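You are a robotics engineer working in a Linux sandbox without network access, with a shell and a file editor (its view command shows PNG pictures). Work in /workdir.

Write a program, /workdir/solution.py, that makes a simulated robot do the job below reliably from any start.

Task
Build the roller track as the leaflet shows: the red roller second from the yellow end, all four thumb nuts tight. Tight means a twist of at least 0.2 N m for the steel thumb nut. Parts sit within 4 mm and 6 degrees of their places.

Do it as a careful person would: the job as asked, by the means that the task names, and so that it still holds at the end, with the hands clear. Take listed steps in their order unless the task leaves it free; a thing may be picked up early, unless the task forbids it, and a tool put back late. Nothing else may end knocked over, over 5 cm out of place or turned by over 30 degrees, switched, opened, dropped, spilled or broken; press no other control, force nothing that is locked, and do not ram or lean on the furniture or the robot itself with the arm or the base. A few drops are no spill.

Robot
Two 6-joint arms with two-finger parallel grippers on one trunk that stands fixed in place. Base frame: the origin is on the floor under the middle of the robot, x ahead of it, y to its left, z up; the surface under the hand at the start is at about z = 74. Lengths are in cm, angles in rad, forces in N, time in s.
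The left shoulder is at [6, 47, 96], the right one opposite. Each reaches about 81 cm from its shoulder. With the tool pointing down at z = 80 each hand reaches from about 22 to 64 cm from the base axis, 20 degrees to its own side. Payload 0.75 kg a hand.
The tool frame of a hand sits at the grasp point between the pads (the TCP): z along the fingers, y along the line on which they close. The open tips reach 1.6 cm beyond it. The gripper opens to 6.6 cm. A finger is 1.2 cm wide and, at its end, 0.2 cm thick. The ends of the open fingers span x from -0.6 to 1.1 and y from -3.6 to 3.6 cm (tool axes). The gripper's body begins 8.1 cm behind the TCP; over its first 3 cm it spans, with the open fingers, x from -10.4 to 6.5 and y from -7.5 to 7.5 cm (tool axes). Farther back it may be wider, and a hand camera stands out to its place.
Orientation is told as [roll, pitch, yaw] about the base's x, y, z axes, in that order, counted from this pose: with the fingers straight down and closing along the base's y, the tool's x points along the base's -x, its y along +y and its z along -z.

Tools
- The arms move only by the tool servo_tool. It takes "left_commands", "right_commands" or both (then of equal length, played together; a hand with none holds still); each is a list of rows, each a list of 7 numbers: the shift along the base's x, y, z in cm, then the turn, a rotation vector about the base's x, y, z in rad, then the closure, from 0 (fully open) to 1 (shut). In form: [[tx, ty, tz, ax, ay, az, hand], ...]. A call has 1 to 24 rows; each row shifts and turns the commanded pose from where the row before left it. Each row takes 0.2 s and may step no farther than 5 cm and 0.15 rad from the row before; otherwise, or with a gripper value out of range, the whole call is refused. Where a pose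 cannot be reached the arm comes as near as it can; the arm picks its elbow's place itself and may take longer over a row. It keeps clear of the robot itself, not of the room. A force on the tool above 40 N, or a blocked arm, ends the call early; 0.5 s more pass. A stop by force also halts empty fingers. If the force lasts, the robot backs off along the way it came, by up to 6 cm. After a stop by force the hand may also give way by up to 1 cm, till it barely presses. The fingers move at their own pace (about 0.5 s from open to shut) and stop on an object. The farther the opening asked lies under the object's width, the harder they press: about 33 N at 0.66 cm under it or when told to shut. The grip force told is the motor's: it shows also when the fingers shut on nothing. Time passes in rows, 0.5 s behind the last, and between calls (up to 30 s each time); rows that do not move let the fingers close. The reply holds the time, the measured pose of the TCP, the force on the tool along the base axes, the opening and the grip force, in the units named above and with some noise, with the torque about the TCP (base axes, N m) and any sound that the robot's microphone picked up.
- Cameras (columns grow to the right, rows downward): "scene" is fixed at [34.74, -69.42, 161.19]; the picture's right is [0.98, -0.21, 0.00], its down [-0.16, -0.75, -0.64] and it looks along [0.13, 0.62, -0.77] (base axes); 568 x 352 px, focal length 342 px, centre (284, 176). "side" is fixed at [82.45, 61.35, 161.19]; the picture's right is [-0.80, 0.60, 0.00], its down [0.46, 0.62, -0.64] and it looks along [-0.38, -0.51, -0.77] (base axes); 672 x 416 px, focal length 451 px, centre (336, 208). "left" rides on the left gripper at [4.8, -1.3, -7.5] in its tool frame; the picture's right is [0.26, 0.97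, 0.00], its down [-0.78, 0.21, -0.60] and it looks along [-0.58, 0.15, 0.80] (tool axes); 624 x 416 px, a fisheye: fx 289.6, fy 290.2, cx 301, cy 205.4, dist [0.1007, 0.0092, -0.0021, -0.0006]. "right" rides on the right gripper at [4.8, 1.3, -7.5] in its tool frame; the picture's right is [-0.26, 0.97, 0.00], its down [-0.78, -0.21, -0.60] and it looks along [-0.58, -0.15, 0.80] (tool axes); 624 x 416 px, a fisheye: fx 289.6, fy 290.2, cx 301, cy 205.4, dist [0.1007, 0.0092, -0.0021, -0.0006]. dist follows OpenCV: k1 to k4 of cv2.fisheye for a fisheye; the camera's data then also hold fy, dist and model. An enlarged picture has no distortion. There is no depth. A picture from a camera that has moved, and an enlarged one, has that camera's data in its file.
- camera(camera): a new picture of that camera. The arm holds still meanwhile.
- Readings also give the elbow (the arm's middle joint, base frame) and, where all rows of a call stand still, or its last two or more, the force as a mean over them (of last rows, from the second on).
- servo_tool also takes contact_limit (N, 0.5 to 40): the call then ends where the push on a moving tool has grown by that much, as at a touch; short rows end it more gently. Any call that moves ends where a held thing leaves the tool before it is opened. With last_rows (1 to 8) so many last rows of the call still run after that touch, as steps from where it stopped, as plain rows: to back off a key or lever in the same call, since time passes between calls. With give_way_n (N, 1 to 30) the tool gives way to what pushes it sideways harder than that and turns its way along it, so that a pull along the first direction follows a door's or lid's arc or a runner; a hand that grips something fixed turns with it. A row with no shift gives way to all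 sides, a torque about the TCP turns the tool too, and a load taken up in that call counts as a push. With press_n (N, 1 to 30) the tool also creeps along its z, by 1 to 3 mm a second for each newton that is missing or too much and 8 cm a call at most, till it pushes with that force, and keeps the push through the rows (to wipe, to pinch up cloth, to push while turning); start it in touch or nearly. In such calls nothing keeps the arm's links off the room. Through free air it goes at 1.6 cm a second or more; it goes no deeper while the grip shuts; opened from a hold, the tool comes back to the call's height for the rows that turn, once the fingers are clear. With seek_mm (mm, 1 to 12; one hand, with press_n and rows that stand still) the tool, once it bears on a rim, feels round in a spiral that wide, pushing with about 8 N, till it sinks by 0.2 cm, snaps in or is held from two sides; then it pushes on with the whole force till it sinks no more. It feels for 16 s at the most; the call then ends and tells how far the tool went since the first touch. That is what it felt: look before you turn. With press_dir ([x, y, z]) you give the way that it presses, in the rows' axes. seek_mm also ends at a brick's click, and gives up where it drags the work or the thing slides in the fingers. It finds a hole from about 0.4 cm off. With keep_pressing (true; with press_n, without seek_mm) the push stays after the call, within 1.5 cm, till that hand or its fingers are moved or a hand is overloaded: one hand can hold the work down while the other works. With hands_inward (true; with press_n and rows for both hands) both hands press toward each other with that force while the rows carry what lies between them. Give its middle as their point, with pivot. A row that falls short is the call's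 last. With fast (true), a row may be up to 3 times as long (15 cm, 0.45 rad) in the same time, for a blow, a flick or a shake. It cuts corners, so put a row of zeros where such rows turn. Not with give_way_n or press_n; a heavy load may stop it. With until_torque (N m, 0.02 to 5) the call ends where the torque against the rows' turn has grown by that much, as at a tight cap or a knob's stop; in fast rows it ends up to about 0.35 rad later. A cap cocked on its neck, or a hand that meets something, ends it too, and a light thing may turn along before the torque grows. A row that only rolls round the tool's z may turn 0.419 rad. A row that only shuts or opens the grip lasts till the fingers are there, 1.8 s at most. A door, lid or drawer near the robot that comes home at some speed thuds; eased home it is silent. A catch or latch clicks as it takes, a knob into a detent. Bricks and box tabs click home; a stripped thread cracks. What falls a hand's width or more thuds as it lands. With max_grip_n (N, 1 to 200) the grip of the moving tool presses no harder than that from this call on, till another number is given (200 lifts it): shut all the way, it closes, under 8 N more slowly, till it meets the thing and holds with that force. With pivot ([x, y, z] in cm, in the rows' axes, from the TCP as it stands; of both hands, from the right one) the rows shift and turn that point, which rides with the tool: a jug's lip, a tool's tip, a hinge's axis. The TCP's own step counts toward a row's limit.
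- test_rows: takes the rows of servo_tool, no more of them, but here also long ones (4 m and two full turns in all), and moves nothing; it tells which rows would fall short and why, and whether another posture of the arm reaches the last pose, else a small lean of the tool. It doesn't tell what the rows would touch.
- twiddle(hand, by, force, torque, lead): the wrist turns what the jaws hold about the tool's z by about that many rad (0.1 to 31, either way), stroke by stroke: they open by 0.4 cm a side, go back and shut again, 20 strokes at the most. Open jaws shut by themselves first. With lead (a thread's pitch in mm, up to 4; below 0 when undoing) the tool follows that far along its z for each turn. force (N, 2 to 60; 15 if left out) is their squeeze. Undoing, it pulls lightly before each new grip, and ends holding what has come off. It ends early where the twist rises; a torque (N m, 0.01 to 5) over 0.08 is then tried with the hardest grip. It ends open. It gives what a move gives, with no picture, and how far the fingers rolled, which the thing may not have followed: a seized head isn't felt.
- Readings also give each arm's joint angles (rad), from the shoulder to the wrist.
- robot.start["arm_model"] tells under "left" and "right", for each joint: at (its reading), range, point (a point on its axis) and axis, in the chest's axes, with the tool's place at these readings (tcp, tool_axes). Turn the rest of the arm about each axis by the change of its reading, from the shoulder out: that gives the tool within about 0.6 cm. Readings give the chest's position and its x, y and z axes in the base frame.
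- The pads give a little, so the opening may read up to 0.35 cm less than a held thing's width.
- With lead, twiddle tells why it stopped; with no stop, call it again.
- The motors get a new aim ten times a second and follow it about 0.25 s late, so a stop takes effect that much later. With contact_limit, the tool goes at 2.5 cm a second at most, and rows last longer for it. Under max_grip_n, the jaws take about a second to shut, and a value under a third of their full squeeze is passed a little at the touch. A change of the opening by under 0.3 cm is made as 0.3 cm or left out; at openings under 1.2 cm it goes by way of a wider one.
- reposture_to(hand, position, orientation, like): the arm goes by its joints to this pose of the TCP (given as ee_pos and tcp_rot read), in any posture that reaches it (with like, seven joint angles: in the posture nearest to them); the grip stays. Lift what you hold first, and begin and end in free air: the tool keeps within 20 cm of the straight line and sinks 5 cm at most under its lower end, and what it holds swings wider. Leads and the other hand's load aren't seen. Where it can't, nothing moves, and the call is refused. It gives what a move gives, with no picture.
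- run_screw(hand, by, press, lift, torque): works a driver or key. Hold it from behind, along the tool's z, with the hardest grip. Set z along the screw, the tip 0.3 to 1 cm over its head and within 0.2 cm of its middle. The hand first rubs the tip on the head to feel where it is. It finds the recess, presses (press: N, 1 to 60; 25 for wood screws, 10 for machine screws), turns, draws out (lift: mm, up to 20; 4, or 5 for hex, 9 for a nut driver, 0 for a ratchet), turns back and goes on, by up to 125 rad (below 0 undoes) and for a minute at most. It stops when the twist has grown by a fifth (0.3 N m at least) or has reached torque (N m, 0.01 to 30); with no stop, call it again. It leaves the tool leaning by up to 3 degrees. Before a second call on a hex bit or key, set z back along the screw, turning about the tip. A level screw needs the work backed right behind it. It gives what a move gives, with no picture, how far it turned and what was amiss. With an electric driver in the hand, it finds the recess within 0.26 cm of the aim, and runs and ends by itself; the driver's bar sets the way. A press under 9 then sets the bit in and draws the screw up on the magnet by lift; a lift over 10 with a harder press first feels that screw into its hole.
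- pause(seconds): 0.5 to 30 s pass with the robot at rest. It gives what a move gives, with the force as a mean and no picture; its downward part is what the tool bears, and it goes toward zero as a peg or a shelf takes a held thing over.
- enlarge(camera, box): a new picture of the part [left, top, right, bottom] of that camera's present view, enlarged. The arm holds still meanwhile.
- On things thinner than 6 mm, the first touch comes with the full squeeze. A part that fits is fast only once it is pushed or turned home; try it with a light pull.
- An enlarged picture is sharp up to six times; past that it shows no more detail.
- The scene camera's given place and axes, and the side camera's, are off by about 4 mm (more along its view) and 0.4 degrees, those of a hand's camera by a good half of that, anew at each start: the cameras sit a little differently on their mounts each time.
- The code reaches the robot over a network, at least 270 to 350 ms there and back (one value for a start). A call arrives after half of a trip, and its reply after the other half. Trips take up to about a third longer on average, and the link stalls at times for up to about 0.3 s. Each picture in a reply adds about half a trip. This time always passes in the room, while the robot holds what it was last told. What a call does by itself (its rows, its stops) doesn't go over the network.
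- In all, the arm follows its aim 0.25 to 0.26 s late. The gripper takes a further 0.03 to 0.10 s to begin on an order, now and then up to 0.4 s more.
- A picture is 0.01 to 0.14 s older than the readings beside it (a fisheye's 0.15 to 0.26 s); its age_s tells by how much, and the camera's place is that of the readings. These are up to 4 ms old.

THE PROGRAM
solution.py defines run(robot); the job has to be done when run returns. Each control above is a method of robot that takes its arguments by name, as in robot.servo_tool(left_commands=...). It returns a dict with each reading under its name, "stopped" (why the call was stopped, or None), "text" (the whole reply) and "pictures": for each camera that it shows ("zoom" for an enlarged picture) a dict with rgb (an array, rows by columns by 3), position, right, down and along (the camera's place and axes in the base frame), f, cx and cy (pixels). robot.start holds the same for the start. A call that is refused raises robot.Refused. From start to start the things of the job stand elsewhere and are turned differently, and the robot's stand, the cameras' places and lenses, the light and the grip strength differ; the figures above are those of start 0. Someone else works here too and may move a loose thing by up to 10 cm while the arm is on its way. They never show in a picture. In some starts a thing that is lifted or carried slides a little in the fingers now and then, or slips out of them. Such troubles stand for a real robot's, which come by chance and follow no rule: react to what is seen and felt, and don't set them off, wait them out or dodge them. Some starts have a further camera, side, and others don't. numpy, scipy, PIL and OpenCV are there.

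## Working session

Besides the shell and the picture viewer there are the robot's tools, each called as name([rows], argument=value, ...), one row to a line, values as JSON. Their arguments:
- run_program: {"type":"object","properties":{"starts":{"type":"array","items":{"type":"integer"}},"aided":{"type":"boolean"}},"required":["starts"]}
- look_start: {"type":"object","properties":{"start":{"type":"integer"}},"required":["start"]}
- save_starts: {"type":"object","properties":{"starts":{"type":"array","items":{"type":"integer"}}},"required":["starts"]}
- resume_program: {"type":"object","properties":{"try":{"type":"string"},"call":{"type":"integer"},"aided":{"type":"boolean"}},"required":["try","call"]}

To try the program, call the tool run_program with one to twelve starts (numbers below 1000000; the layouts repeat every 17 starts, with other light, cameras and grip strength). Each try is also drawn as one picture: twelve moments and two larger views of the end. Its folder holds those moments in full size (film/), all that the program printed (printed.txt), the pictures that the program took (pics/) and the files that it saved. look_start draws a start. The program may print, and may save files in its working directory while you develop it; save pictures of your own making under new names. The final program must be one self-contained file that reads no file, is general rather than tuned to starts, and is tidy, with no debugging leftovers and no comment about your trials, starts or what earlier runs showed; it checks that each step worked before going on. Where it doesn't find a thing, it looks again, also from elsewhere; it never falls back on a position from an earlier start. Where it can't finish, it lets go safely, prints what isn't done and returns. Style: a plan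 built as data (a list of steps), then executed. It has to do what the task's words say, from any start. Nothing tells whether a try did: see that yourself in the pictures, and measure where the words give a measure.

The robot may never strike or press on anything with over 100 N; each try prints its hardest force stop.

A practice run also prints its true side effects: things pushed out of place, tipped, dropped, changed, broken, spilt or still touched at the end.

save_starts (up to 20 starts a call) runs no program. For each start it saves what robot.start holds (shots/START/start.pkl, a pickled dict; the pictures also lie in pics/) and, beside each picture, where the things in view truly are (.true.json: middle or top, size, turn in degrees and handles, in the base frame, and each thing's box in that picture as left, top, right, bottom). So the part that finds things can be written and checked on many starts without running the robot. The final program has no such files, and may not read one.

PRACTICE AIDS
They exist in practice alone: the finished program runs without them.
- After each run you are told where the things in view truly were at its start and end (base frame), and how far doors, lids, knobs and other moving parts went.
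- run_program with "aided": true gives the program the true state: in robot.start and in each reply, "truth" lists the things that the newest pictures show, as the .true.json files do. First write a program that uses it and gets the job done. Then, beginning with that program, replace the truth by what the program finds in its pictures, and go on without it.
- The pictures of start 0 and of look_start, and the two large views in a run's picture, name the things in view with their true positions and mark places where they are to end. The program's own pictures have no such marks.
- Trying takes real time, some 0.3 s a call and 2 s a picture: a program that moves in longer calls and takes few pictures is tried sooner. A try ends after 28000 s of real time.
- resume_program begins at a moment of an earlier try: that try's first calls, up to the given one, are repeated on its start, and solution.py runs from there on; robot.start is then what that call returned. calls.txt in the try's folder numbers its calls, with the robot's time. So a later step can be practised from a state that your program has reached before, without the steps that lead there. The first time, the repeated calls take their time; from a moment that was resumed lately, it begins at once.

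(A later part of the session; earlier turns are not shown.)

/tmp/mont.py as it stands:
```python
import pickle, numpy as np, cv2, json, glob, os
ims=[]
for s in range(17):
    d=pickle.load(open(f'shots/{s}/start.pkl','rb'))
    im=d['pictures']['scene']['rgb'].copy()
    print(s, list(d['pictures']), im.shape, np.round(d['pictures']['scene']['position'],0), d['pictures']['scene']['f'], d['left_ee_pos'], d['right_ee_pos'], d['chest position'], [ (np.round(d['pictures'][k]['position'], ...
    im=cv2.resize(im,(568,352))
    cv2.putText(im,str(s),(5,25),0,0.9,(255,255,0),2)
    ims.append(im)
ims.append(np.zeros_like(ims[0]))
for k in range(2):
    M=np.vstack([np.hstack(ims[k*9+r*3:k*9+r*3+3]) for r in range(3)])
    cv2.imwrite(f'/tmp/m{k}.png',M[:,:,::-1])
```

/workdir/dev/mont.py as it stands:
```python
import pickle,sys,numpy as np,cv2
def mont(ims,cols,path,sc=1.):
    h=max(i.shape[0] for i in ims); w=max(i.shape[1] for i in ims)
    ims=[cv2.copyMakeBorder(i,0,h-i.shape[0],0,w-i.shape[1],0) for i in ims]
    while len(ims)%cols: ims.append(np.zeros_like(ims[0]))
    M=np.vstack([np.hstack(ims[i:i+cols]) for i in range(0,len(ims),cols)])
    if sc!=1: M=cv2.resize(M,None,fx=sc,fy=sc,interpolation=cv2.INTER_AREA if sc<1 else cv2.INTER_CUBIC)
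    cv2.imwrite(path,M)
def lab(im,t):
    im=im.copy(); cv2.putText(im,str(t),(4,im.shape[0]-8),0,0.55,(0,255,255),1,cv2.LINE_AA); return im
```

run_program(starts=[416,417,418,419,420,421,422,423,424,425,426,427], aided=true)

```text
start 416: the program ran to its end; ended at 1648 s after 842 calls; force stops 0; side effects: none; picture: runs/023_start416/film.png
truly, at the start (base frame, cm): track frame middle [53.6, 7.6, 78.0], turned -96.0 degrees; plain roller middle [53.4, 44.7, 76.1], turned -95.0 degrees; plain roller middle [52.9, 38.7, 76.1], turned -95.0 degrees; plain roller middle [57.4, -20.0, 76.1], turned -91.0 degrees; plain roller middle [57.3, -26.0, 76.1], turned -91.0 degrees; brake roller middle [52.4, 32.8, 76.1], turned -95.0 degrees; plain roller middle [57.2, -32.0, 76.1], turned -91.0 degrees; guide rail middle [29.9, 5.1, 75.1], turned -87.0 degrees; guide rail middle [37.3, 6.5, 75.1], turned -93.0 degrees; end stop middle [34.6, 31.5, 76.3], turned 94.0 degrees; entry block middle [33.0, 43.2, 75.3], turned 159.0 degrees; steel thumb nut middle [45.1, -15.9, 74.7], turned 102.0 degrees; steel thumb nut middle [26.9, -19.5, 74.7], turned -104.0 degrees; steel thumb nut middle [37.8, -24.8, 74.7], turned -34.0 degrees; steel thumb nut middle [42.4, -34.9, 74.7], turned -48.0 degrees; roller rest middle [57.3, -26.0, 74.5], turned -91.0 degrees
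truly, at the end (base frame, cm): track frame middle [33.8, 0.1, 78.0], turned -90.0 degrees; plain roller middle [33.8, 12.6, 78.2], turned -90.0 degrees; plain roller middle [33.9, 7.6, 78.2], turned -90.0 degrees; plain roller middle [34.0, 2.7, 78.2], turned -90.0 degrees; plain roller middle [33.7, -2.4, 78.2], turned -90.0 degrees; brake roller middle [33.6, -7.4, 78.2], turned -90.0 degrees; plain roller middle [33.7, -12.3, 78.2], turned -90.0 degrees; guide rail middle [25.1, 0.1, 79.9], turned -90.0 degrees; guide rail middle [42.5, 0.0, 79.9], turned -90.0 degrees; end stop middle [33.7, -15.6, 79.3], turned -90.0 degrees; entry block middle [33.9, 15.9, 78.3], turned 89.0 degrees; steel thumb nut middle [25.1, 10.2, 81.7], turned 113.0 degrees; steel thumb nut middle [42.5, 10.1, 81.7], turned -130.0 degrees; steel thumb nut middle [25.0, -9.8, 81.7], turned -28.0 degrees; steel thumb nut middle [42.4, -9.9, 81.7], turned -42.0 degrees; roller rest middle [52.9, 38.7, 74.5], turned -95.0 degrees
mount thumb nut 2: the thumb nut is not where it was
The roller track is built, and its four thumb nuts are tight.
end real 2413 cpu 85 calls 842

start 417: the program ran to its end; ended at 2703 s after 1404 calls; force stops 0; side effects: none; picture: runs/023_start417/film.png
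truly, at the start (base frame, cm): track frame middle [52.7, -0.7, 78.0], turned -94.0 degrees; plain roller middle [48.4, 38.2, 76.1], turned -69.0 degrees; plain roller middle [50.5, 32.7, 76.1], turned -69.0 degrees; plain roller middle [57.1, -24.5, 76.1], turned -83.0 degrees; plain roller middle [57.8, -30.4, 76.1], turned -83.0 degrees; brake roller middle [52.7, 27.1, 76.1], turned -69.0 degrees; plain roller middle [58.5, -36.4, 76.1], turned -83.0 degrees; guide rail middle [30.2, 0.4, 75.1], turned -94.0 degrees; guide rail middle [36.6, -0.7, 75.1], turned -85.0 degrees; end stop middle [37.2, 26.2, 76.3], turned 7.0 degrees; entry block middle [31.0, 34.2, 75.3], turned 10.0 degrees; steel thumb nut middle [39.6, -28.1, 74.7], turned -32.0 degrees; steel thumb nut middle [30.6, -38.2, 74.7], turned 141.0 degrees; steel thumb nut middle [34.5, -24.6, 74.7], turned -176.0 degrees; steel thumb nut middle [37.3, -32.8, 74.7], turned 90.0 degrees; roller rest middle [57.8, -30.4, 74.5], turned -83.0 degrees
truly, at the end (base frame, cm): track frame middle [33.8, 0.5, 78.0], turned -89.0 degrees; plain roller middle [33.7, 13.0, 78.2], turned -89.0 degrees; plain roller middle [33.7, 8.0, 78.2], turned -89.0 degrees; plain roller middle [33.9, 3.0, 78.2], turned -89.0 degrees; plain roller middle [34.0, -1.9, 78.2], turned -89.0 degrees; brake roller middle [33.9, -7.0, 78.2], turned -89.0 degrees; plain roller middle [34.2, -11.9, 78.2], turned -89.0 degrees; guide rail middle [42.4, 0.6, 79.9], turned -89.0 degrees; guide rail middle [25.2, 0.3, 79.9], turned -89.0 degrees; end stop middle [34.1, -15.3, 79.3], turned -89.0 degrees; entry block middle [33.6, 16.2, 78.3], turned 91.0 degrees; steel thumb nut middle [24.9, 10.3, 81.7], turned -44.0 degrees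; steel thumb nut middle [25.3, -9.7, 81.7], turned 92.0 degrees; steel thumb nut middle [42.3, 10.7, 81.7], turned -148.0 degrees; steel thumb nut middle [43.4, -23.4, 75.2], turned -147.0 degrees; roller rest middle [50.5, 32.6, 74.5], turned -69.0 degrees
lay each end stop ready: a move was stopped: stopped in row 11 (left hand): the held thing left the tool; the commanded pose is now the measured one
mount thumb nut 1: a move was stopped: stopped in row 9 (left hand): the held thing left the tool; the commanded pose is now the measured one
mount thumb nut 3: a move was stopped: stopped in row 11 (right hand): the held thing left the tool; the commanded pose is now the measured one
mount thumb nut 4: the thumb nut is not where it was
mount thumb nut 4: the thumb nut cannot be set upright
mount thumb nut 4: the thumb nut is not where it was
mount thumb nut 4: the thumb nut cannot be set upright
mount thumb nut 4: the thumb nut cannot be brought within reach
mount thumb nut 4: the thumb nut cannot be set upright
mount thumb nut 4: the thumb nut is not where it was
Not done: mount thumb nut 4; tighten thumb nut 4; check the track
end real 3367 cpu 223 calls 1404

start 418: the program ran to its end; ended at 1522 s after 794 calls; force stops 0; side effects: none; picture: runs/023_start418/film.png
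truly, at the start (base frame, cm): track frame middle [49.2, -6.4, 78.0], turned -92.0 degrees; plain roller middle [52.6, 32.1, 76.1], turned -88.0 degrees; plain roller middle [52.8, 26.1, 76.1], turned -88.0 degrees; plain roller middle [51.8, -28.4, 76.1], turned -89.0 degrees; plain roller middle [51.9, -34.4, 76.1], turned -89.0 degrees; brake roller middle [53.1, 20.1, 76.1], turned -88.0 degrees; plain roller middle [56.7, -49.7, 75.5], turned 97.0 degrees; guide rail middle [29.5, -10.9, 75.1], turned -93.0 degrees; guide rail middle [35.9, -5.4, 75.1], turned -91.0 degrees; end stop middle [40.1, 36.8, 76.3], turned 170.0 degrees; entry block middle [34.6, 24.4, 75.3], turned 101.0 degrees; steel thumb nut middle [31.3, -33.7, 74.7], turned -75.0 degrees; steel thumb nut middle [41.4, -41.0, 74.7], turned 121.0 degrees; steel thumb nut middle [39.6, -31.8, 74.7], turned -66.0 degrees; steel thumb nut middle [34.2, -49.4, 74.7], turned 149.0 degrees; roller rest middle [51.9, -34.4, 74.5], turned -89.0 degrees
truly, at the end (base frame, cm): track frame middle [33.6, -1.7, 78.0], turned -90.0 degrees; plain roller middle [33.5, 10.8, 78.2], turned -90.0 degrees; plain roller middle [33.5, 5.8, 78.2], turned -90.0 degrees; plain roller middle [33.5, 0.8, 78.2], turned -89.0 degrees; plain roller middle [33.6, -4.1, 78.2], turned -90.0 degrees; brake roller middle [33.7, -9.2, 78.2], turned -89.0 degrees; plain roller middle [33.8, -14.2, 78.2], turned 90.0 degrees; guide rail middle [42.4, -1.7, 79.9], turned -90.0 degrees; guide rail middle [25.0, -1.7, 79.9], turned -90.0 degrees; end stop middle [33.8, -17.4, 79.3], turned 90.0 degrees; entry block middle [33.5, 14.1, 78.3], turned 91.0 degrees; steel thumb nut middle [24.8, 8.3, 81.7], turned -121.0 degrees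; steel thumb nut middle [25.0, -11.7, 81.7], turned 158.0 degrees; steel thumb nut middle [42.2, 8.4, 81.7], turned 45.0 degrees; steel thumb nut middle [42.4, -11.6, 81.7], turned -174.0 degrees; roller rest middle [51.9, -34.4, 74.5], turned -89.0 degrees
The roller track is built, and its four thumb nuts are tight.
end real 2152 cpu 78 calls 794

start 419: the program ran to its end; ended at 1685 s after 897 calls; force stops 0; side effects: none; picture: runs/023_start419/film.png
truly, at the start (base frame, cm): track frame middle [57.6, 6.3, 78.0], turned -86.0 degrees; plain roller middle [57.4, 55.7, 75.5], turned -129.0 degrees; plain roller middle [60.7, 36.2, 76.1], turned -87.0 degrees; plain roller middle [64.2, -21.5, 76.1], turned -112.0 degrees; plain roller middle [62.0, -27.1, 76.1], turned -112.0 degrees; brake roller middle [61.0, 30.2, 76.1], turned -87.0 degrees; plain roller middle [59.8, -32.7, 76.1], turned -112.0 degrees; guide rail middle [32.3, 7.6, 75.1], turned -85.0 degrees; guide rail middle [38.5, 6.4, 75.1], turned -91.0 degrees; end stop middle [41.4, 33.2, 76.3], turned 6.0 degrees; entry block middle [43.9, 49.6, 75.3], turned -160.0 degrees; steel thumb nut middle [46.5, -16.3, 74.7], turned -37.0 degrees; steel thumb nut middle [46.9, -23.8, 74.7], turned -129.0 degrees; steel thumb nut middle [35.3, -29.4, 74.7], turned -170.0 degrees; steel thumb nut middle [47.6, -29.1, 74.7], turned -68.0 degrees; roller rest middle [62.0, -27.1, 74.5], turned -112.0 degrees
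truly, at the end (base frame, cm): track frame middle [38.8, -0.1, 78.0], turned -90.0 degrees; plain roller middle [38.6, 12.4, 78.2], turned -90.0 degrees; plain roller middle [38.6, 7.4, 78.2], turned -90.0 degrees; plain roller middle [38.6, 2.3, 78.2], turned -90.0 degrees; plain roller middle [38.7, -2.6, 78.2], turned -90.0 degrees; brake roller middle [38.8, -7.6, 78.2], turned -90.0 degrees; plain roller middle [38.6, -12.6, 78.2], turned -90.0 degrees; guide rail middle [47.4, -0.1, 79.9], turned -90.0 degrees; guide rail middle [30.1, -0.1, 79.9], turned -91.0 degrees; end stop middle [38.7, -15.9, 79.3], turned -90.0 degrees; entry block middle [38.8, 15.7, 78.3], turned -91.0 degrees; steel thumb nut middle [47.5, 9.8, 81.7], turned -15.0 degrees; steel thumb nut middle [30.1, 10.0, 81.7], turned -123.0 degrees; steel thumb nut middle [30.0, -10.0, 81.7], turned 165.0 degrees; steel thumb nut middle [47.4, -10.2, 81.7], turned -90.0 degrees; roller rest middle [60.7, 36.3, 74.5], turned -87.0 degrees
The roller track is built, and its four thumb nuts are tight.
end real 2400 cpu 80 calls 897

start 420: the program ran to its end; ended at 1662 s after 843 calls; force stops 0; side effects: none; picture: runs/023_start420/film.png
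truly, at the start (base frame, cm): track frame middle [49.6, 0.6, 78.0], turned -96.0 degrees; plain roller middle [52.0, 35.3, 76.1], turned -95.0 degrees; plain roller middle [51.5, 29.3, 76.1], turned -95.0 degrees; plain roller middle [54.3, -23.9, 76.1], turned -73.0 degrees; plain roller middle [56.0, -29.7, 76.1], turned -73.0 degrees; brake roller middle [51.0, 23.4, 76.1], turned -95.0 degrees; plain roller middle [57.8, -35.4, 76.1], turned -73.0 degrees; guide rail middle [27.9, 1.3, 75.1], turned -84.0 degrees; guide rail middle [34.5, -0.4, 75.1], turned -93.0 degrees; end stop middle [34.1, 32.1, 76.3], turned 95.0 degrees; entry block middle [38.4, 45.8, 75.3], turned 81.0 degrees; steel thumb nut middle [29.2, -20.8, 74.7], turned -84.0 degrees; steel thumb nut middle [40.1, -37.4, 74.7], turned 30.0 degrees; steel thumb nut middle [28.1, -30.7, 74.7], turned -152.0 degrees; steel thumb nut middle [51.4, -47.7, 74.7], turned 170.0 degrees; roller rest middle [56.0, -29.7, 74.5], turned -73.0 degrees
truly, at the end (base frame, cm): track frame middle [34.1, 0.2, 78.0], turned -90.0 degrees; plain roller middle [34.2, 12.7, 78.2], turned -90.0 degrees; plain roller middle [34.2, 7.7, 78.2], turned -90.0 degrees; plain roller middle [34.3, 2.7, 78.2], turned -90.0 degrees; plain roller middle [34.2, -2.2, 78.2], turned -90.0 degrees; brake roller middle [34.3, -7.3, 78.2], turned -90.0 degrees; plain roller middle [34.2, -12.3, 78.2], turned -90.0 degrees; guide rail middle [25.5, 0.1, 79.9], turned -90.0 degrees; guide rail middle [42.9, 0.3, 79.9], turned -90.0 degrees; end stop middle [34.2, -15.5, 79.3], turned -90.0 degrees; entry block middle [34.0, 16.0, 78.3], turned 90.0 degrees; steel thumb nut middle [42.8, 10.2, 81.7], turned -70.0 degrees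; steel thumb nut middle [25.5, -9.8, 81.7], turned 34.0 degrees; steel thumb nut middle [25.4, 10.2, 81.7], turned -154.0 degrees; steel thumb nut middle [42.9, -9.8, 81.7], turned -153.0 degrees; roller rest middle [51.5, 29.3, 74.5], turned -95.0 degrees
lay each rail ready: the rail is not where it was
The roller track is built, and its four thumb nuts are tight.
end real 2396 cpu 94 calls 843

start 421: the program ran to its end; ended at 1688 s after 862 calls; force stops 0; side effects: none; picture: runs/023_start421/film.png
truly, at the start (base frame, cm): track frame middle [58.7, 5.3, 78.0], turned -97.0 degrees; plain roller middle [50.4, 40.9, 76.1], turned -87.0 degrees; plain roller middle [50.7, 34.9, 76.1], turned -87.0 degrees; plain roller middle [53.3, -19.1, 76.1], turned -85.0 degrees; plain roller middle [53.8, -25.0, 76.1], turned -85.0 degrees; brake roller middle [51.0, 28.9, 76.1], turned -87.0 degrees; plain roller middle [54.3, -31.0, 76.1], turned -85.0 degrees; guide rail middle [31.2, 8.3, 75.1], turned -92.0 degrees; guide rail middle [38.7, 7.3, 75.1], turned -96.0 degrees; end stop middle [34.4, 34.5, 76.3], turned 46.0 degrees; entry block middle [68.2, 40.6, 75.3], turned -55.0 degrees; steel thumb nut middle [37.5, -13.8, 74.7], turned 36.0 degrees; steel thumb nut middle [33.1, -22.1, 74.7], turned 52.0 degrees; steel thumb nut middle [40.6, -23.3, 74.7], turned -158.0 degrees; steel thumb nut middle [53.3, -39.0, 74.7], turned 150.0 degrees; roller rest middle [53.8, -25.0, 74.5], turned -85.0 degrees
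truly, at the end (base frame, cm): track frame middle [38.8, 1.8, 78.0], turned -91.0 degrees; plain roller middle [39.1, 14.3, 78.2], turned -90.0 degrees; plain roller middle [38.9, 9.3, 78.2], turned -90.0 degrees; plain roller middle [39.0, 4.4, 78.2], turned -91.0 degrees; plain roller middle [39.0, -0.6, 78.2], turned -91.0 degrees; brake roller middle [38.8, -5.7, 78.2], turned -91.0 degrees; plain roller middle [38.7, -10.6, 78.2], turned -91.0 degrees; guide rail middle [47.4, 1.8, 79.9], turned -91.0 degrees; guide rail middle [30.2, 1.8, 79.9], turned -91.0 degrees; end stop middle [38.7, -13.9, 79.3], turned -91.0 degrees; entry block middle [39.0, 17.6, 78.3], turned -90.0 degrees; steel thumb nut middle [30.2, 11.9, 81.7], turned -14.0 degrees; steel thumb nut middle [47.6, 11.7, 81.7], turned 86.0 degrees; steel thumb nut middle [30.0, -8.1, 81.7], turned -151.0 degrees; steel thumb nut middle [47.4, -8.3, 81.7], turned 173.0 degrees; roller rest middle [50.7, 34.9, 74.5], turned -87.0 degrees
The roller track is built, and its four thumb nuts are tight.
end real 2514 cpu 78 calls 862

start 422: the program ran to its end; ended at 1747 s after 902 calls; force stops 0; side effects: none; picture: runs/023_start422/film.png
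truly, at the start (base frame, cm): track frame middle [59.4, 7.4, 78.0], turned -89.0 degrees; plain roller middle [61.1, 52.3, 75.5], turned -102.0 degrees; plain roller middle [57.2, 36.1, 76.1], turned -93.0 degrees; plain roller middle [58.4, -15.2, 76.1], turned -93.0 degrees; plain roller middle [58.0, -21.2, 76.1], turned -93.0 degrees; brake roller middle [56.9, 30.1, 76.1], turned -93.0 degrees; plain roller middle [57.7, -27.2, 76.1], turned -93.0 degrees; guide rail middle [33.8, 4.0, 75.1], turned -90.0 degrees; guide rail middle [44.6, 4.3, 75.1], turned -95.0 degrees; end stop middle [40.3, 33.2, 76.3], turned 174.0 degrees; entry block middle [32.9, 40.8, 75.3], turned -24.0 degrees; steel thumb nut middle [34.3, -20.9, 74.7], turned 169.0 degrees; steel thumb nut middle [47.1, -33.6, 74.7], turned -50.0 degrees; steel thumb nut middle [43.8, -22.4, 74.7], turned -30.0 degrees; steel thumb nut middle [57.9, -37.0, 74.7], turned -167.0 degrees; roller rest middle [58.0, -21.2, 74.5], turned -93.0 degrees
truly, at the end (base frame, cm): track frame middle [37.9, 0.4, 78.0], turned -88.0 degrees; plain roller middle [37.6, 12.9, 78.2], turned -88.0 degrees; plain roller middle [37.8, 7.9, 78.2], turned -88.0 degrees; plain roller middle [37.6, 2.9, 78.2], turned -88.0 degrees; plain roller middle [38.1, -2.1, 78.2], turned -88.0 degrees; brake roller middle [37.9, -7.1, 78.2], turned -88.0 degrees; plain roller middle [38.3, -12.0, 78.2], turned -88.0 degrees; guide rail middle [46.6, 0.7, 79.9], turned -88.0 degrees; guide rail middle [29.2, 0.2, 79.9], turned -88.0 degrees; end stop middle [38.4, -15.3, 79.3], turned 92.0 degrees; entry block middle [37.4, 16.1, 78.3], turned -89.0 degrees; steel thumb nut middle [28.9, 10.2, 81.7], turned 130.0 degrees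; steel thumb nut middle [46.8, -9.4, 81.7], turned -71.0 degrees; steel thumb nut middle [46.3, 10.6, 81.7], turned 11.0 degrees; steel thumb nut middle [29.4, -9.8, 81.7], turned 175.0 degrees; roller rest middle [57.2, 36.1, 74.5], turned -93.0 degrees
tighten thumb nut 2: the frame is not where it was
The roller track is built, and its four thumb nuts are tight.
end real 2471 cpu 84 calls 902

start 423: the program ran to its end; ended at 1794 s after 997 calls; force stops 0; side effects: none; picture: runs/023_start423/film.png
truly, at the start (base frame, cm): track frame middle [51.0, 0.0, 78.0], turned -92.0 degrees; plain roller middle [54.7, 39.6, 76.1], turned -105.0 degrees; plain roller middle [53.2, 33.8, 76.1], turned -105.0 degrees; plain roller middle [55.6, -23.3, 76.1], turned -91.0 degrees; plain roller middle [55.5, -29.3, 76.1], turned -91.0 degrees; brake roller middle [51.6, 28.0, 76.1], turned -105.0 degrees; plain roller middle [55.4, -35.3, 76.1], turned -91.0 degrees; guide rail middle [29.1, 1.9, 75.1], turned -90.0 degrees; guide rail middle [35.6, 2.5, 75.1], turned -93.0 degrees; end stop middle [33.8, 44.5, 76.3], turned 28.0 degrees; entry block middle [35.6, 29.1, 75.3], turned 164.0 degrees; steel thumb nut middle [32.4, -26.7, 74.7], turned 127.0 degrees; steel thumb nut middle [44.5, -46.4, 74.7], turned 106.0 degrees; steel thumb nut middle [37.2, -19.4, 74.7], turned -77.0 degrees; steel thumb nut middle [40.2, -30.0, 74.7], turned -122.0 degrees; roller rest middle [55.5, -29.3, 74.5], turned -91.0 degrees
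truly, at the end (base frame, cm): track frame middle [33.9, 0.3, 78.0], turned -90.0 degrees; plain roller middle [34.1, 12.7, 78.2], turned -90.0 degrees; plain roller middle [34.0, 7.8, 78.2], turned -90.0 degrees; plain roller middle [33.8, 2.8, 78.2], turned -90.0 degrees; plain roller middle [33.9, -2.2, 78.2], turned -90.0 degrees; brake roller middle [33.7, -7.2, 78.2], turned -90.0 degrees; plain roller middle [33.8, -12.2, 78.2], turned -90.0 degrees; guide rail middle [25.2, 0.2, 79.9], turned -90.0 degrees; guide rail middle [42.6, 0.2, 79.9], turned -90.0 degrees; end stop middle [34.0, -15.5, 79.3], turned -90.0 degrees; entry block middle [33.9, 16.0, 78.3], turned -90.0 degrees; steel thumb nut middle [42.6, 10.3, 81.7], turned 137.0 degrees; steel thumb nut middle [42.6, -9.7, 81.7], turned 53.0 degrees; steel thumb nut middle [25.2, 10.3, 81.7], turned -84.0 degrees; steel thumb nut middle [25.2, -9.7, 81.7], turned -116.0 degrees; roller rest middle [53.2, 33.8, 74.5], turned -105.0 degrees
The roller track is built, and its four thumb nuts are tight.
end real 2653 cpu 80 calls 997

start 424: the program ran to its end; ended at 1891 s after 993 calls; force stops 0; side effects: none; picture: runs/023_start424/film.png
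truly, at the start (base frame, cm): track frame middle [52.6, 2.0, 78.0], turned -87.0 degrees; plain roller middle [53.7, 37.0, 76.1], turned -101.0 degrees; plain roller middle [52.6, 31.1, 76.1], turned -101.0 degrees; plain roller middle [57.7, -28.3, 76.1], turned -129.0 degrees; plain roller middle [53.9, -33.0, 76.1], turned -129.0 degrees; brake roller middle [51.5, 25.3, 76.1], turned -101.0 degrees; plain roller middle [50.1, -37.7, 76.1], turned -129.0 degrees; guide rail middle [30.4, 4.5, 75.1], turned -90.0 degrees; guide rail middle [34.5, -11.0, 75.1], turned -91.0 degrees; end stop middle [37.5, 35.6, 76.3], turned 178.0 degrees; entry block middle [31.2, 34.2, 75.3], turned -14.0 degrees; steel thumb nut middle [34.5, -32.8, 74.7], turned -25.0 degrees; steel thumb nut middle [28.0, -30.4, 74.7], turned 85.0 degrees; steel thumb nut middle [28.2, -20.5, 74.7], turned -16.0 degrees; steel thumb nut middle [34.5, -42.4, 74.7], turned 148.0 degrees; roller rest middle [52.6, 31.1, 74.5], turned -101.0 degrees
truly, at the end (base frame, cm): track frame middle [33.7, -0.2, 78.0], turned -91.0 degrees; plain roller middle [33.9, 12.3, 78.2], turned -91.0 degrees; plain roller middle [33.7, 7.3, 78.2], turned -91.0 degrees; plain roller middle [33.8, 2.4, 78.2], turned -91.0 degrees; plain roller middle [33.7, -2.7, 78.2], turned -91.0 degrees; brake roller middle [33.7, -7.7, 78.2], turned -91.0 degrees; plain roller middle [33.7, -12.6, 78.2], turned -91.0 degrees; guide rail middle [42.3, -0.4, 79.9], turned -91.0 degrees; guide rail middle [25.1, 0.0, 79.9], turned -91.0 degrees; end stop middle [33.5, -16.0, 79.3], turned 89.0 degrees; entry block middle [33.9, 15.6, 78.3], turned 89.0 degrees; steel thumb nut middle [24.9, -10.1, 81.7], turned -10.0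 degrees; steel thumb nut middle [25.1, 9.9, 81.7], turned 69.0 degrees; steel thumb nut middle [42.5, 9.7, 81.7], turned -47.0 degrees; steel thumb nut middle [42.3, -10.3, 81.7], turned 136.0 degrees; roller rest middle [52.6, 31.2, 74.5], turned -101.0 degrees
lay each thumb nut ready: the thumb nut is not where it was
mount thumb nut 2: a move was stopped: stopped in row 7 (left hand): the held thing left the tool; the commanded pose is now the measured one
mount thumb nut 2: the thumb nut is not where it was
mount thumb nut 2: a move was stopped: stopped in row 6 (left hand): the held thing left the tool; the commanded pose is now the measured one
The roller track is built, and its four thumb nuts are tight.
end real 2619 cpu 121 calls 993

start 425: the program ran to its end; ended at 1628 s after 905 calls; force stops 0; side effects: none; picture: runs/023_start425/film.png
truly, at the start (base frame, cm): track frame middle [54.4, 0.7, 78.0], turned -87.0 degrees; plain roller middle [64.3, 37.8, 76.1], turned -127.0 degrees; plain roller middle [60.7, 33.0, 76.1], turned -127.0 degrees; plain roller middle [60.6, -27.1, 76.1], turned -71.0 degrees; plain roller middle [62.5, -32.8, 76.1], turned -71.0 degrees; brake roller middle [57.1, 28.2, 76.1], turned -127.0 degrees; plain roller middle [64.5, -38.4, 76.1], turned -71.0 degrees; guide rail middle [32.0, -0.6, 75.1], turned -88.0 degrees; guide rail middle [36.8, 0.8, 75.1], turned -89.0 degrees; end stop middle [40.1, 38.7, 76.3], turned -91.0 degrees; entry block middle [36.1, 28.8, 75.3], turned -135.0 degrees; steel thumb nut middle [35.3, -27.3, 74.7], turned 8.0 degrees; steel thumb nut middle [45.9, -25.2, 74.7], turned 80.0 degrees; steel thumb nut middle [35.3, -22.5, 74.7], turned 21.0 degrees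; steel thumb nut middle [32.9, -40.5, 74.7], turned -155.0 degrees
truly, at the end (base frame, cm): track frame middle [39.1, 0.5, 78.0], turned -89.0 degrees; plain roller middle [39.2, 12.9, 78.2], turned -89.0 degrees; plain roller middle [39.1, 7.9, 78.2], turned -89.0 degrees; plain roller middle [39.1, 3.0, 78.2], turned -89.0 degrees; plain roller middle [39.3, -2.0, 78.2], turned -89.0 degrees; brake roller middle [39.4, -7.1, 78.2], turned -89.0 degrees; plain roller middle [39.2, -12.0, 78.2], turned -89.0 degrees; guide rail middle [30.4, 0.3, 79.9], turned -89.0 degrees; guide rail middle [47.9, 0.5, 79.9], turned -89.0 degrees; end stop middle [39.3, -15.3, 79.3], turned 90.0 degrees; entry block middle [39.0, 16.2, 78.3], turned -89.0 degrees; steel thumb nut middle [47.9, -9.5, 81.7], turned -16.0 degrees; steel thumb nut middle [47.7, 10.5, 81.7], turned 112.0 degrees; steel thumb nut middle [30.3, 10.4, 81.7], turned -1.0 degrees; steel thumb nut middle [30.5, -9.6, 81.7], turned -160.0 degrees; roller rest middle [60.7, 33.0, 74.5], turned -126.0 degrees
draw the frame nearer: the frame has not come near enough
The roller track is built, and its four thumb nuts are tight.
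end real 2443 cpu 98 calls 905

start 426: the program ran to its end; ended at 1723 s after 869 calls; force stops 0; side effects: none; picture: runs/023_start426/film.png
truly, at the start (base frame, cm): track frame middle [59.6, -2.6, 78.0], turned -86.0 degrees; plain roller middle [58.6, 33.8, 76.1], turned -93.0 degrees; plain roller middle [58.3, 27.8, 76.1], turned -93.0 degrees; plain roller middle [51.0, -29.6, 76.1], turned -83.0 degrees; plain roller middle [51.8, -35.6, 76.1], turned -83.0 degrees; brake roller middle [57.9, 21.9, 76.1], turned -93.0 degrees; plain roller middle [52.5, -41.5, 76.1], turned -83.0 degrees; guide rail middle [34.8, -6.0, 75.1], turned 94.0 degrees; guide rail middle [40.0, -4.0, 75.1], turned -90.0 degrees; end stop middle [36.2, 17.2, 76.3], turned 87.0 degrees; entry block middle [37.0, 28.5, 75.3], turned -39.0 degrees; steel thumb nut middle [39.1, -32.6, 74.7], turned -38.0 degrees; steel thumb nut middle [39.8, -40.0, 74.7], turned -12.0 degrees; steel thumb nut middle [45.6, -19.0, 74.7], turned -77.0 degrees; steel thumb nut middle [55.6, -53.3, 74.7], turned 140.0 degrees; roller rest middle [51.8, -35.6, 74.5], turned -83.0 degrees
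truly, at the end (base frame, cm): track frame middle [38.7, -0.2, 78.0], turned -91.0 degrees; plain roller middle [39.0, 12.3, 78.2], turned -91.0 degrees; plain roller middle [38.9, 7.3, 78.2], turned -91.0 degrees; plain roller middle [38.7, 2.3, 78.2], turned -91.0 degrees; plain roller middle [38.8, -2.7, 78.2], turned -91.0 degrees; brake roller middle [38.6, -7.8, 78.2], turned -91.0 degrees; plain roller middle [38.5, -12.7, 78.2], turned -91.0 degrees; guide rail middle [30.0, -0.1, 79.9], turned 89.0 degrees; guide rail middle [47.4, -0.4, 79.9], turned -91.0 degrees; end stop middle [38.5, -16.0, 79.3], turned -91.0 degrees; entry block middle [38.8, 15.6, 78.3], turned -91.0 degrees; steel thumb nut middle [30.1, 9.9, 81.7], turned -32.0 degrees; steel thumb nut middle [47.2, -10.3, 81.7], turned -65.0 degrees; steel thumb nut middle [47.5, 9.7, 81.7], turned -37.0 degrees; steel thumb nut middle [29.8, -10.1, 81.7], turned 177.0 degrees; roller rest middle [51.7, -35.5, 74.5], turned -83.0 degrees
lay each rail ready: the rail is not where it was
mount thumb nut 4: the thumb nut is not where it was
The roller track is built, and its four thumb nuts are tight.
end real 2422 cpu 96 calls 869

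start 427: the program ran to its end; ended at 1596 s after 834 calls; force stops 0; side effects: none; picture: runs/023_start427/film.png
truly, at the start (base frame, cm): track frame middle [49.4, 11.1, 78.0], turned -94.0 degrees; plain roller middle [56.0, 59.5, 75.5], turned 106.0 degrees; plain roller middle [52.6, 41.9, 76.1], turned -88.0 degrees; plain roller middle [51.1, -14.9, 76.1], turned -83.0 degrees; plain roller middle [51.8, -20.9, 76.1], turned -83.0 degrees; brake roller middle [52.8, 35.9, 76.1], turned -88.0 degrees; plain roller middle [52.6, -26.8, 76.1], turned -83.0 degrees; guide rail middle [31.1, 13.2, 75.1], turned -89.0 degrees; guide rail middle [35.0, 11.0, 75.1], turned -90.0 degrees; end stop middle [37.9, 39.8, 76.3], turned 144.0 degrees; entry block middle [29.5, 43.7, 75.3], turned 6.0 degrees; steel thumb nut middle [26.6, 1.2, 74.7], turned -9.0 degrees; steel thumb nut middle [51.0, -34.0, 74.7], turned 86.0 degrees; steel thumb nut middle [38.4, -14.6, 74.7], turned 21.0 degrees; steel thumb nut middle [38.9, -19.8, 74.7], turned -31.0 degrees; roller rest middle [51.8, -20.9, 74.5], turned -83.0 degrees
truly, at the end (base frame, cm): track frame middle [34.2, 3.8, 78.0], turned -90.0 degrees; plain roller middle [34.3, 16.3, 78.2], turned 90.0 degrees; plain roller middle [34.3, 11.3, 78.2], turned -90.0 degrees; plain roller middle [34.3, 6.4, 78.2], turned -90.0 degrees; plain roller middle [34.3, 1.3, 78.2], turned -90.0 degrees; brake roller middle [34.4, -3.7, 78.2], turned -90.0 degrees; plain roller middle [34.2, -8.6, 78.2], turned -90.0 degrees; guide rail middle [25.6, 3.7, 79.9], turned -90.0 degrees; guide rail middle [42.9, 3.8, 79.9], turned -90.0 degrees; end stop middle [34.2, -11.9, 79.3], turned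 -90.0 degrees; entry block middle [34.3, 19.6, 78.3], turned 90.0 degrees; steel thumb nut middle [42.9, 13.8, 81.7], turned -21.0 degrees; steel thumb nut middle [42.9, -6.2, 81.7], turned 93.0 degrees; steel thumb nut middle [25.5, 13.8, 81.7], turned -28.0 degrees; steel thumb nut middle [25.5, -6.2, 81.7], turned -23.0 degrees; roller rest middle [52.6, 41.7, 74.5], turned -87.0 degrees
draw the frame nearer: the frame has not come near enough
The roller track is built, and its four thumb nuts are tight.
end real 2326 cpu 92 calls 834
```

```bash
cd /workdir/runs; awk '$1>=900' 023_start417/report.txt | grep -vE "  frame (left|right)|candidate (rail|plain)|STEP|guess|straddle|stroke" | grep -nE "TAKE|TURN|examine|TROUBLE|opening|holes|lay|candidate" | cut -c1-200 | tail -90
```

```text
5: 916 1702.7    lay [ 0.7 -1.3 -0.5] [  4.9  13.2   1.5   9.8 -10.6  -9.7]
6: 917 1703.8    lay [ 1.6 -0.6 -0.8] [ 6.7 17.1  8.3 -0.3 -9.8  7.1]
7: 930 1732.8   examine thumb nut ['0.20', '0.35', '0.54', '0.00']
8: 930 1732.8 TURN thumb nut right 3.12 [ 39.4 -27.6  76.4] [-0.3  0.5 -0.8] [ 39.4 -27.6  76.4] [-0.3  0.5 -0.8]
9: 938 1755.9    opening 2.34 33.1 [ 0.1 -0.8 -1. ]
11: 941 1759.9    lay [ 0.3  0.1 -1.5] [ 2.6 14.  -8.1 -0.9  0.7  5.5]
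12: 942 1761.2    lay [ 0.6  0.2 -1.9] [ 1.8 16.9 -5.6 -2.7 -1.3 -2.2]
13: 955 1790.5   examine thumb nut ['0.17', '0.34', '0.53', '0.00']
14: 955 1790.5 TURN thumb nut right 3.08 [ 39.5 -27.6  76.4] [-0.3  0.5 -0.8] [ 39.5 -27.6  76.4] [-0.3  0.5 -0.8]
15: 964 1814.5    opening 2.31 33.4 [1.8 1.2 1. ]
17: 967 1818.5    lay [0.9 0.1 0.8] [ 3.  16.9 -3.7 -3.  -8.4 -4.2]
18: 968 1819.5    lay [1.1 0.4 0.5] [  4.5  20.2   7.3  -1.  -11.9   0.3]
19: 981 1848.8   examine thumb nut ['0.00', '0.37', '0.55', '0.32']
20: 981 1848.8 TURN thumb nut right 3.06 [ 39.7 -27.4  76.4] [-0.3  0.5 -0.8] [ 39.7 -27.4  76.4] [-0.3  0.5 -0.8]
21: 988 1870.8    opening 2.34 32.6 [ 0.6  0.3 -1.8]
23: 991 1874.7    lay [ 0.5 -0.7 -2.2] [ 4.7  9.8 -4.3  1.1 -3.7  6.3]
24: 992 1875.8    lay [ 0.8  0.1 -2.3] [ 4.3 14.3 -4.7 -4.  -5.3  2.1]
25: 997 1882.9 TROUBLE mount thumb nut 4 the thumb nut cannot be set upright
26:1027 1923.8   candidate thumb nut 0.74 [ 39.5 -26.8]
28:1027 1923.8 TAKE thumb nut right 0.00 [ 39.1 -26.3  74.7] to [ 43.  -10.   82.3] mounting
30:1029 1931.8 TROUBLE mount thumb nut 4 the thumb nut is not where it was
31:1059 1972.8   candidate thumb nut 0.73 [ 39.5 -26.8]
33:1059 1972.8 TAKE thumb nut right 0.00 [ 39.1 -26.3  74.7] to [ 43.  -10.   82.3] mounting
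35:1070 2005.9   examine thumb nut ['0.14', '0.32', '0.47', '0.00']
36:1070 2005.9 TURN thumb nut right 3.12 [ 39.8 -27.4  76.4] [-0.3  0.5 -0.8] [ 37.9 -27.6  76.4] [-0.3  0.5 -0.8]
37:1078 2028.5    opening 2.34 32.7 [0.9 0.1 0. ]
39:1081 2032.7    lay [ 1.   0.5 -0. ] [-1.9 16.3 -5.4  0.6 -3.1 -6.1]
40:1082 2033.8    lay [ 1.3  0.6 -0.1] [-0.6 20.1 -4.6 -3.1 -7.6 -6.2]
41:1095 2062.6   examine thumb nut ['0.10', '0.34', '0.53', '0.25']
42:1095 2062.6 TURN thumb nut right 3.08 [ 38.  -27.4  76.4] [-0.3  0.5 -0.8] [ 38.  -27.4  76.4] [-0.3  0.5 -0.8]
43:1102 2084.2    opening 2.34 32.9 [ 1.7 -0.1 -1.5]
45:1105 2088.1    lay [ 0.3  0.2 -1.5] [ 1.8 10.3 -1.1  5.3 -8.  -6.2]
46:1106 2089.1    lay [ 1.4  1.  -1.6] [ 2.8 14.2 10.5 -1.5 -8.7 -7.7]
47:1119 2118.1   examine thumb nut ['0.15', '0.36', '0.56', '0.00']
48:1119 2118.1 TURN thumb nut right 3.08 [ 38.1 -27.2  76.4] [-0.3  0.5 -0.8] [ 38.1 -27.2  76.4] [-0.3  0.5 -0.8]
49:1126 2140.3    opening 2.34 33.3 [ 2.3  0.8 -1.5]
51:1129 2144.1    lay [ 0.2  0.7 -1.7] [ 0.7 10.9 -3.8  0.9 -3.8  0. ]
52:1130 2145.2    lay [ 0.9  0.8 -1.8] [-0.9 16.1  5.6 -6.3 -4.1  6.1]
53:1143 2174.0   examine thumb nut ['0.00', '0.34', '0.54', '0.26']
54:1143 2174.0 TURN thumb nut right 3.09 [ 38.2 -27.   76.4] [-0.3  0.5 -0.8] [ 38.2 -27.   76.4] [-0.3  0.5 -0.8]
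55:1152 2198.3    opening 2.34 32.9 [-0.6 -0.4 -1.5]
57:1155 2202.0    lay [ 0.2  0.1 -1.2] [-2.1 14.5 -7.7  0.3 -0.2 -0.7]
58:1156 2203.1    lay [ 0.6  0.4 -1.3] [-1.3 18.6 -7.6 -2.6 -0.7  0.8]
59:1169 2231.9   examine thumb nut ['0.00', '0.35', '0.55', '0.24']
60:1169 2231.9 TURN thumb nut right 3.05 [ 38.3 -26.8  76.4] [-0.3  0.5 -0.8] [ 38.3 -26.8  76.4] [-0.3  0.5 -0.8]
61:1176 2253.5    opening 2.34 33.4 [ 1.1 -0.2 -1.9]
63:1179 2257.5    lay [ 1.1  0.7 -0.4] [ 1.8 13.4 -1.8  2.  -6.4 -3.6]
64:1180 2258.7    lay [ 1.3  1.  -2. ] [ 1.8 14.   9.8 -2.7 -6.2 -2. ]
65:1185 2265.9 TROUBLE mount thumb nut 4 the thumb nut cannot be set upright
66:1215 2307.4   candidate thumb nut 0.75 [ 38. -26.]
68:1215 2307.4   candidate thumb nut 0.66 [ 25.  -64.5]
70:1215 2307.4   candidate thumb nut 0.59 [78. 32.]
72:1215 2307.4   candidate thumb nut 0.57 [ 61.2 -23. ]
74:1215 2307.4   candidate thumb nut 0.56 [ 30.2 -64.8]
76:1215 2307.4   candidate thumb nut 0.56 [ 53.5 -39.8]
78:1215 2307.4   candidate thumb nut 0.56 [ 62.8 -38.8]
80:1215 2307.4   candidate thumb nut 0.54 [69.5 32. ]
82:1215 2307.4   candidate thumb nut 0.54 [53.2 40.8]
86:1215 2307.4 TROUBLE mount thumb nut 4 the thumb nut cannot be brought within reach
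87:1242 2348.8   candidate thumb nut 0.75 [ 38. -26.]
89:1242 2348.8 TAKE thumb nut right 0.00 [ 37.7 -25.5  74.7] to [ 43.  -10.   82.3] mounting
91:1253 2381.9   examine thumb nut ['0.12', '0.34', '0.53', '0.00']
92:1253 2381.9 TURN thumb nut right 3.11 [ 38.4 -26.6  76.4] [-0.3  0.5 -0.8] [ 39.4 -24.5  76.4] [-0.3  0.5 -0.8]
93:1261 2404.8    opening 2.34 32.9 [ 0.5  0.1 -0.8]
95:1264 2409.0    lay [ 0.5  0.3 -0.8] [-2.4 13.8 -4.5  3.  -4.  -1. ]
96:1265 2410.2    lay [ 0.9  0.5 -1. ] [-0.7 17.3 -3.9 -0.8 -7.7 -0.2]
97:1278 2439.1   examine thumb nut ['0.00', '0.36', '0.52', '0.25']
98:1278 2439.1 TURN thumb nut right 3.10 [ 39.5 -24.4  76.4] [-0.3  0.5 -0.8] [ 39.5 -24.4  76.4] [-0.3  0.5 -0.8]
99:1287 2463.2    opening 2.31 32.9 [0.2 0.1 1.2]
101:1290 2467.5    lay [0.2 0.3 0.5] [ 1.6 17.  -5.4  3.1 -7.   0.1]
102:1291 2468.6    lay [0.7 0.7 0.5] [  2.2  21.1  -4.4   1.6 -10.2   0.8]
103:1304 2497.1   examine thumb nut ['0.05', '0.32', '0.55', '0.28']
104:1304 2497.1 TURN thumb nut right 3.11 [ 39.6 -24.3  76.4] [-0.3  0.5 -0.8] [ 39.6 -24.3  76.4] [-0.3  0.5 -0.8]
105:1312 2520.9    opening 2.34 33.3 [ 1.2  0.2 -1.4]
107:1315 2524.7    lay [-1.1 -0.1 -1.8] [-3.1 13.9 -9.3  2.9 -1.4 -1.8]
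108:1316 2525.9    lay [-0.7  0.2 -1.9] [-2.5 17.3 -8.3  2.9 -2.8 -4.8]
109:1329 2554.9   examine thumb nut ['0.07', '0.34', '0.53', '0.23']
110:1329 2554.9 TURN thumb nut right 3.13 [ 39.5 -24.1  76.4] [-0.3  0.5 -0.8] [ 39.5 -24.1  76.4] [-0.3  0.5 -0.8]
111:1336 2577.4    opening 2.34 32.7 [ 1.4  0.9 -2.5]
113:1339 2581.5    lay [ 0.8 -0.5 -2.4] [ 3.8 11.9 -7.7 -0.7  2.8  3.9]
114:1340 2582.6    lay [ 1.  -0.4 -2.8] [ 3.9 14.7 -6.  -4.3  5.9  5.3]
115:1353 2611.7   examine thumb nut ['0.14', '0.36', '0.53', '0.25']
116:1353 2611.7 TURN thumb nut right 3.18 [ 39.7 -24.1  76.4] [-0.3  0.5 -0.8] [ 43.8 -24.6  76.4] [-0.3  0.5 -0.8]
117:1360 2634.1    opening 2.34 33.3 [ 0.9  0.2 -1.9]
119:1363 2638.7    lay [-0.6 -1.  -1.8] [ 2.5 14.  -8.5  6.2 -2.2 -8.8]
120:1364 2639.7    lay [-0.2 -0.5 -1.9] [ 2.9 17.9 -8.7  3.9 -1.5 -8. ]
121:1369 2647.3 TROUBLE mount thumb nut 4 the thumb nut cannot be set upright
122:1399 2688.3   candidate thumb nut 0.72 [ 43.5 -24.2]
124:1399 2688.3 TAKE thumb nut right 0.00 [ 43.2 -23.5  74.7] to [ 43.  -10.   82.3] mounting
126:1401 2696.8 TROUBLE mount thumb nut 4 the thumb nut is not where it was
```

```bash
cd /workdir/runs; for s in 425 427; do grep -B9 -A4 "not come near" 023_start$s/report.txt | cut -c1-160; echo; done; grep -B6 -A6 "TROUBLE" 023_start422/report.txt | cut -c1-160
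```

```text
 222  373.4   part thumb nut q 0.68 n 94 [ 0.6 -2.1 -0.  -0.1  0.2 -0. ]
 222  373.4   candidate thumb nut 0.97 [ 35.5 -27.5]
 222  373.4   part thumb nut q 0.77 n 98 [ 0.8  0.2 -0.   0.3 -0.   0. ]
 224  389.1   frame left q 0.81 n 145 [ 0.1  1.   0.8  0.5 -0.3 -0.6]
 226  394.4   frame right q 0.45 n 183 [ 0.1 -1.9 -0.5 -4.8 -0.5  1.4]
 243  424.0   frame right q 0.68 n 335 [-0.2 -0.9  0.2  2.  -3.7  7.7]
 245  428.5   frame right q 0.80 n 620 [-1.2  0.5  0.1 -1.1  4.6 -0.8]
 248  435.6   frame left q 0.74 n 355 [-1.3  0.2 -0.6  0.4  3.1 -1.7]
 250  439.8   frame left q 0.49 n 642 [-1.6  1.  -0.3  4.2  5.   1. ]
 250  439.8 TROUBLE draw the frame nearer the frame has not come near enough
 250  439.8 STEP free the hands
 253  446.5 STEP find the frame and the parts
 280  479.2   frame right q 0.73 n 685 [ 0.1  1.1 -0.3 -1.7  1.5 -0. ]
 280  479.2   frame left q 0.72 n 680 [-0.2 -1.5 -0.5 -2.2  1.2 -0.4]

 209  367.2   part thumb nut q 0.87 n 103 [ 1.3  0.7  0.1  0.9  0.1 -0. ]
 209  367.2   candidate thumb nut 0.94 [ 39.  -19.5]
 209  367.2   part thumb nut q 0.91 n 97 [-1.4  0.7 -0.1 -0.1 -0.1  0. ]
 211  383.0   frame left q 0.78 n 170 [ 0.2 -0.8  0.1 -2.3  0.7 -1.3]
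 213  388.9   frame right q 0.67 n 173 [ 0.2  0.5  0.6 -1.7 -0.1 -1.6]
 232  422.7   frame right q 0.68 n 365 [ -2.2   2.5   0.1   1.9  -0.8 -11.5]
 234  427.3   frame right q 0.85 n 614 [ 0.4 -0.5  0.2  2.4  1.   5.2]
 237  434.2   frame left q 0.62 n 360 [ 2.7  0.3 -2.3  0.1  2.5 -0.4]
 239  438.6   frame left q 0.50 n 599 [ 1.1 -1.5 -1.3  5.6  5.8 -2.6]
 239  438.6 TROUBLE draw the frame nearer the frame has not come near enough
 239  438.6 STEP free the hands
 242  445.5 STEP find the frame and the parts
 269  479.0   frame left q 0.69 n 675 [ 1.8  0.7 -0.2 -0.6  2.8  9.6]
 269  479.0   frame right q 0.79 n 607 [-1.9  1.3 -0.2  1.   2.1 -7.8]

 673 1255.8    straddle [ 0.5  0.7 -0.3]
 674 1258.0 NOTE stopped in row 4 (left hand): the torque grew by the amount asked; the commanded pose is now the measured one
 674 1258.0    stroke stopped in row 4 (left hand): the torque grew by the amount asked; the commanded pose is now the measured one 2.18 2.33 [0.07, 0.29, -0.12
 678 1264.5    straddle [-5.7 -0.7 38.8]
 692 1287.1    snug [0.0, 0.07, 0.03, 0.05, 0.17, 0.18, 0.24, 0.29, 0.35] 32.0 2.33
 696 1291.4   frame left q 0.14 n 123 [-1.6  0.6 -0.4  1.3  4.4  0.8]
 696 1291.4 TROUBLE tighten thumb nut 2 the frame is not where it was
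 696 1291.4 STEP free the hands
 699 1298.1 STEP find the frame and the parts
 726 1333.8   frame right q 0.79 n 560 [-1.8 -1.1 -0.5 -0.6 -2.4  6.7]
 726 1333.8   frame left q 0.63 n 424 [ 1.2 -0.9 -1.3 -3.5 -0.9  3.9]
 726 1333.8   frame right q 0.72 n 604 [-0.3  0.3  0.3  1.   0.5 -1.6]
 726 1333.8   frame left q 0.66 n 386 [ 0.3 -0.7 -0.2 -1.4 -0.3 -3. ]
```

```bash
cd /workdir/runs; for d in 022_* 023_*; do echo -n "$d: "; awk '/STEP draw the frame/{f=1} /STEP mount red|TROUBLE draw/{f=0} f&&/  frame /{print $4 substr($6,1,4)}' $d/report.txt | tail -n 6 | tr '\n' ' '; echo; done; cd ../dev; python v.py 023_start425:226,250+023_start427:239+023_start422:696 2 1.1
```

```text
022_start404: right0.83 left0.85 right0.86 right0.67 left0.87 left0.70 
022_start405: right0.71 left0.80 right0.81 right0.67 left0.89 left0.74 
022_start406: right0.87 left0.84 right0.84 right0.67 left0.89 left0.72 
022_start407: right0.85 right0.84 right0.86 right0.66 left0.82 left0.70 
022_start408: left0.91 right0.77 right0.84 right0.64 left0.87 left0.72 
022_start409: left0.92 right0.64 right0.86 right0.67 left0.83 left0.74 
022_start410: left0.82 right0.71 right0.85 right0.66 left0.88 left0.73 
022_start411: right0.85 left0.83 right0.84 right0.59 left0.86 left0.72 
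022_start412: right0.82 left0.84 right0.87 right0.69 left0.88 left0.74 
022_start413: left0.89 right0.74 right0.88 right0.66 left0.84 left0.70 
022_start414: left0.90 right0.70 right0.85 right0.68 left0.86 left0.72 
022_start415: right0.79 left0.89 right0.83 right0.67 left0.88 left0.72 
023_start416: left0.91 right0.89 right0.85 right0.69 left0.86 left0.69 
023_start417: left0.94 right0.87 right0.86 right0.67 left0.85 left0.67 
023_start418: left0.92 right0.88 right0.87 right0.72 left0.84 left0.70 
023_start419: left0.93 right0.92 right0.84 right0.65 left0.86 left0.69 
023_start420: left0.86 right0.94 right0.85 right0.68 left0.83 left0.70 
023_start421: left0.90 right0.93 right0.82 right0.70 left0.87 left0.72 
023_start422: left0.92 right0.93 right0.82 right0.68 left0.87 left0.73 
023_start423: left0.91 right0.92 right0.85 right0.67 left0.84 left0.69 
023_start424: left0.93 right0.95 right0.85 right0.64 left0.83 left0.72 
023_start425: left0.81 right0.45 right0.68 right0.80 left0.74 left0.49 
023_start426: left0.95 right0.89 right0.86 right0.68 left0.84 left0.72 
023_start427: left0.78 right0.67 right0.68 right0.85 left0.62 left0.50 
```

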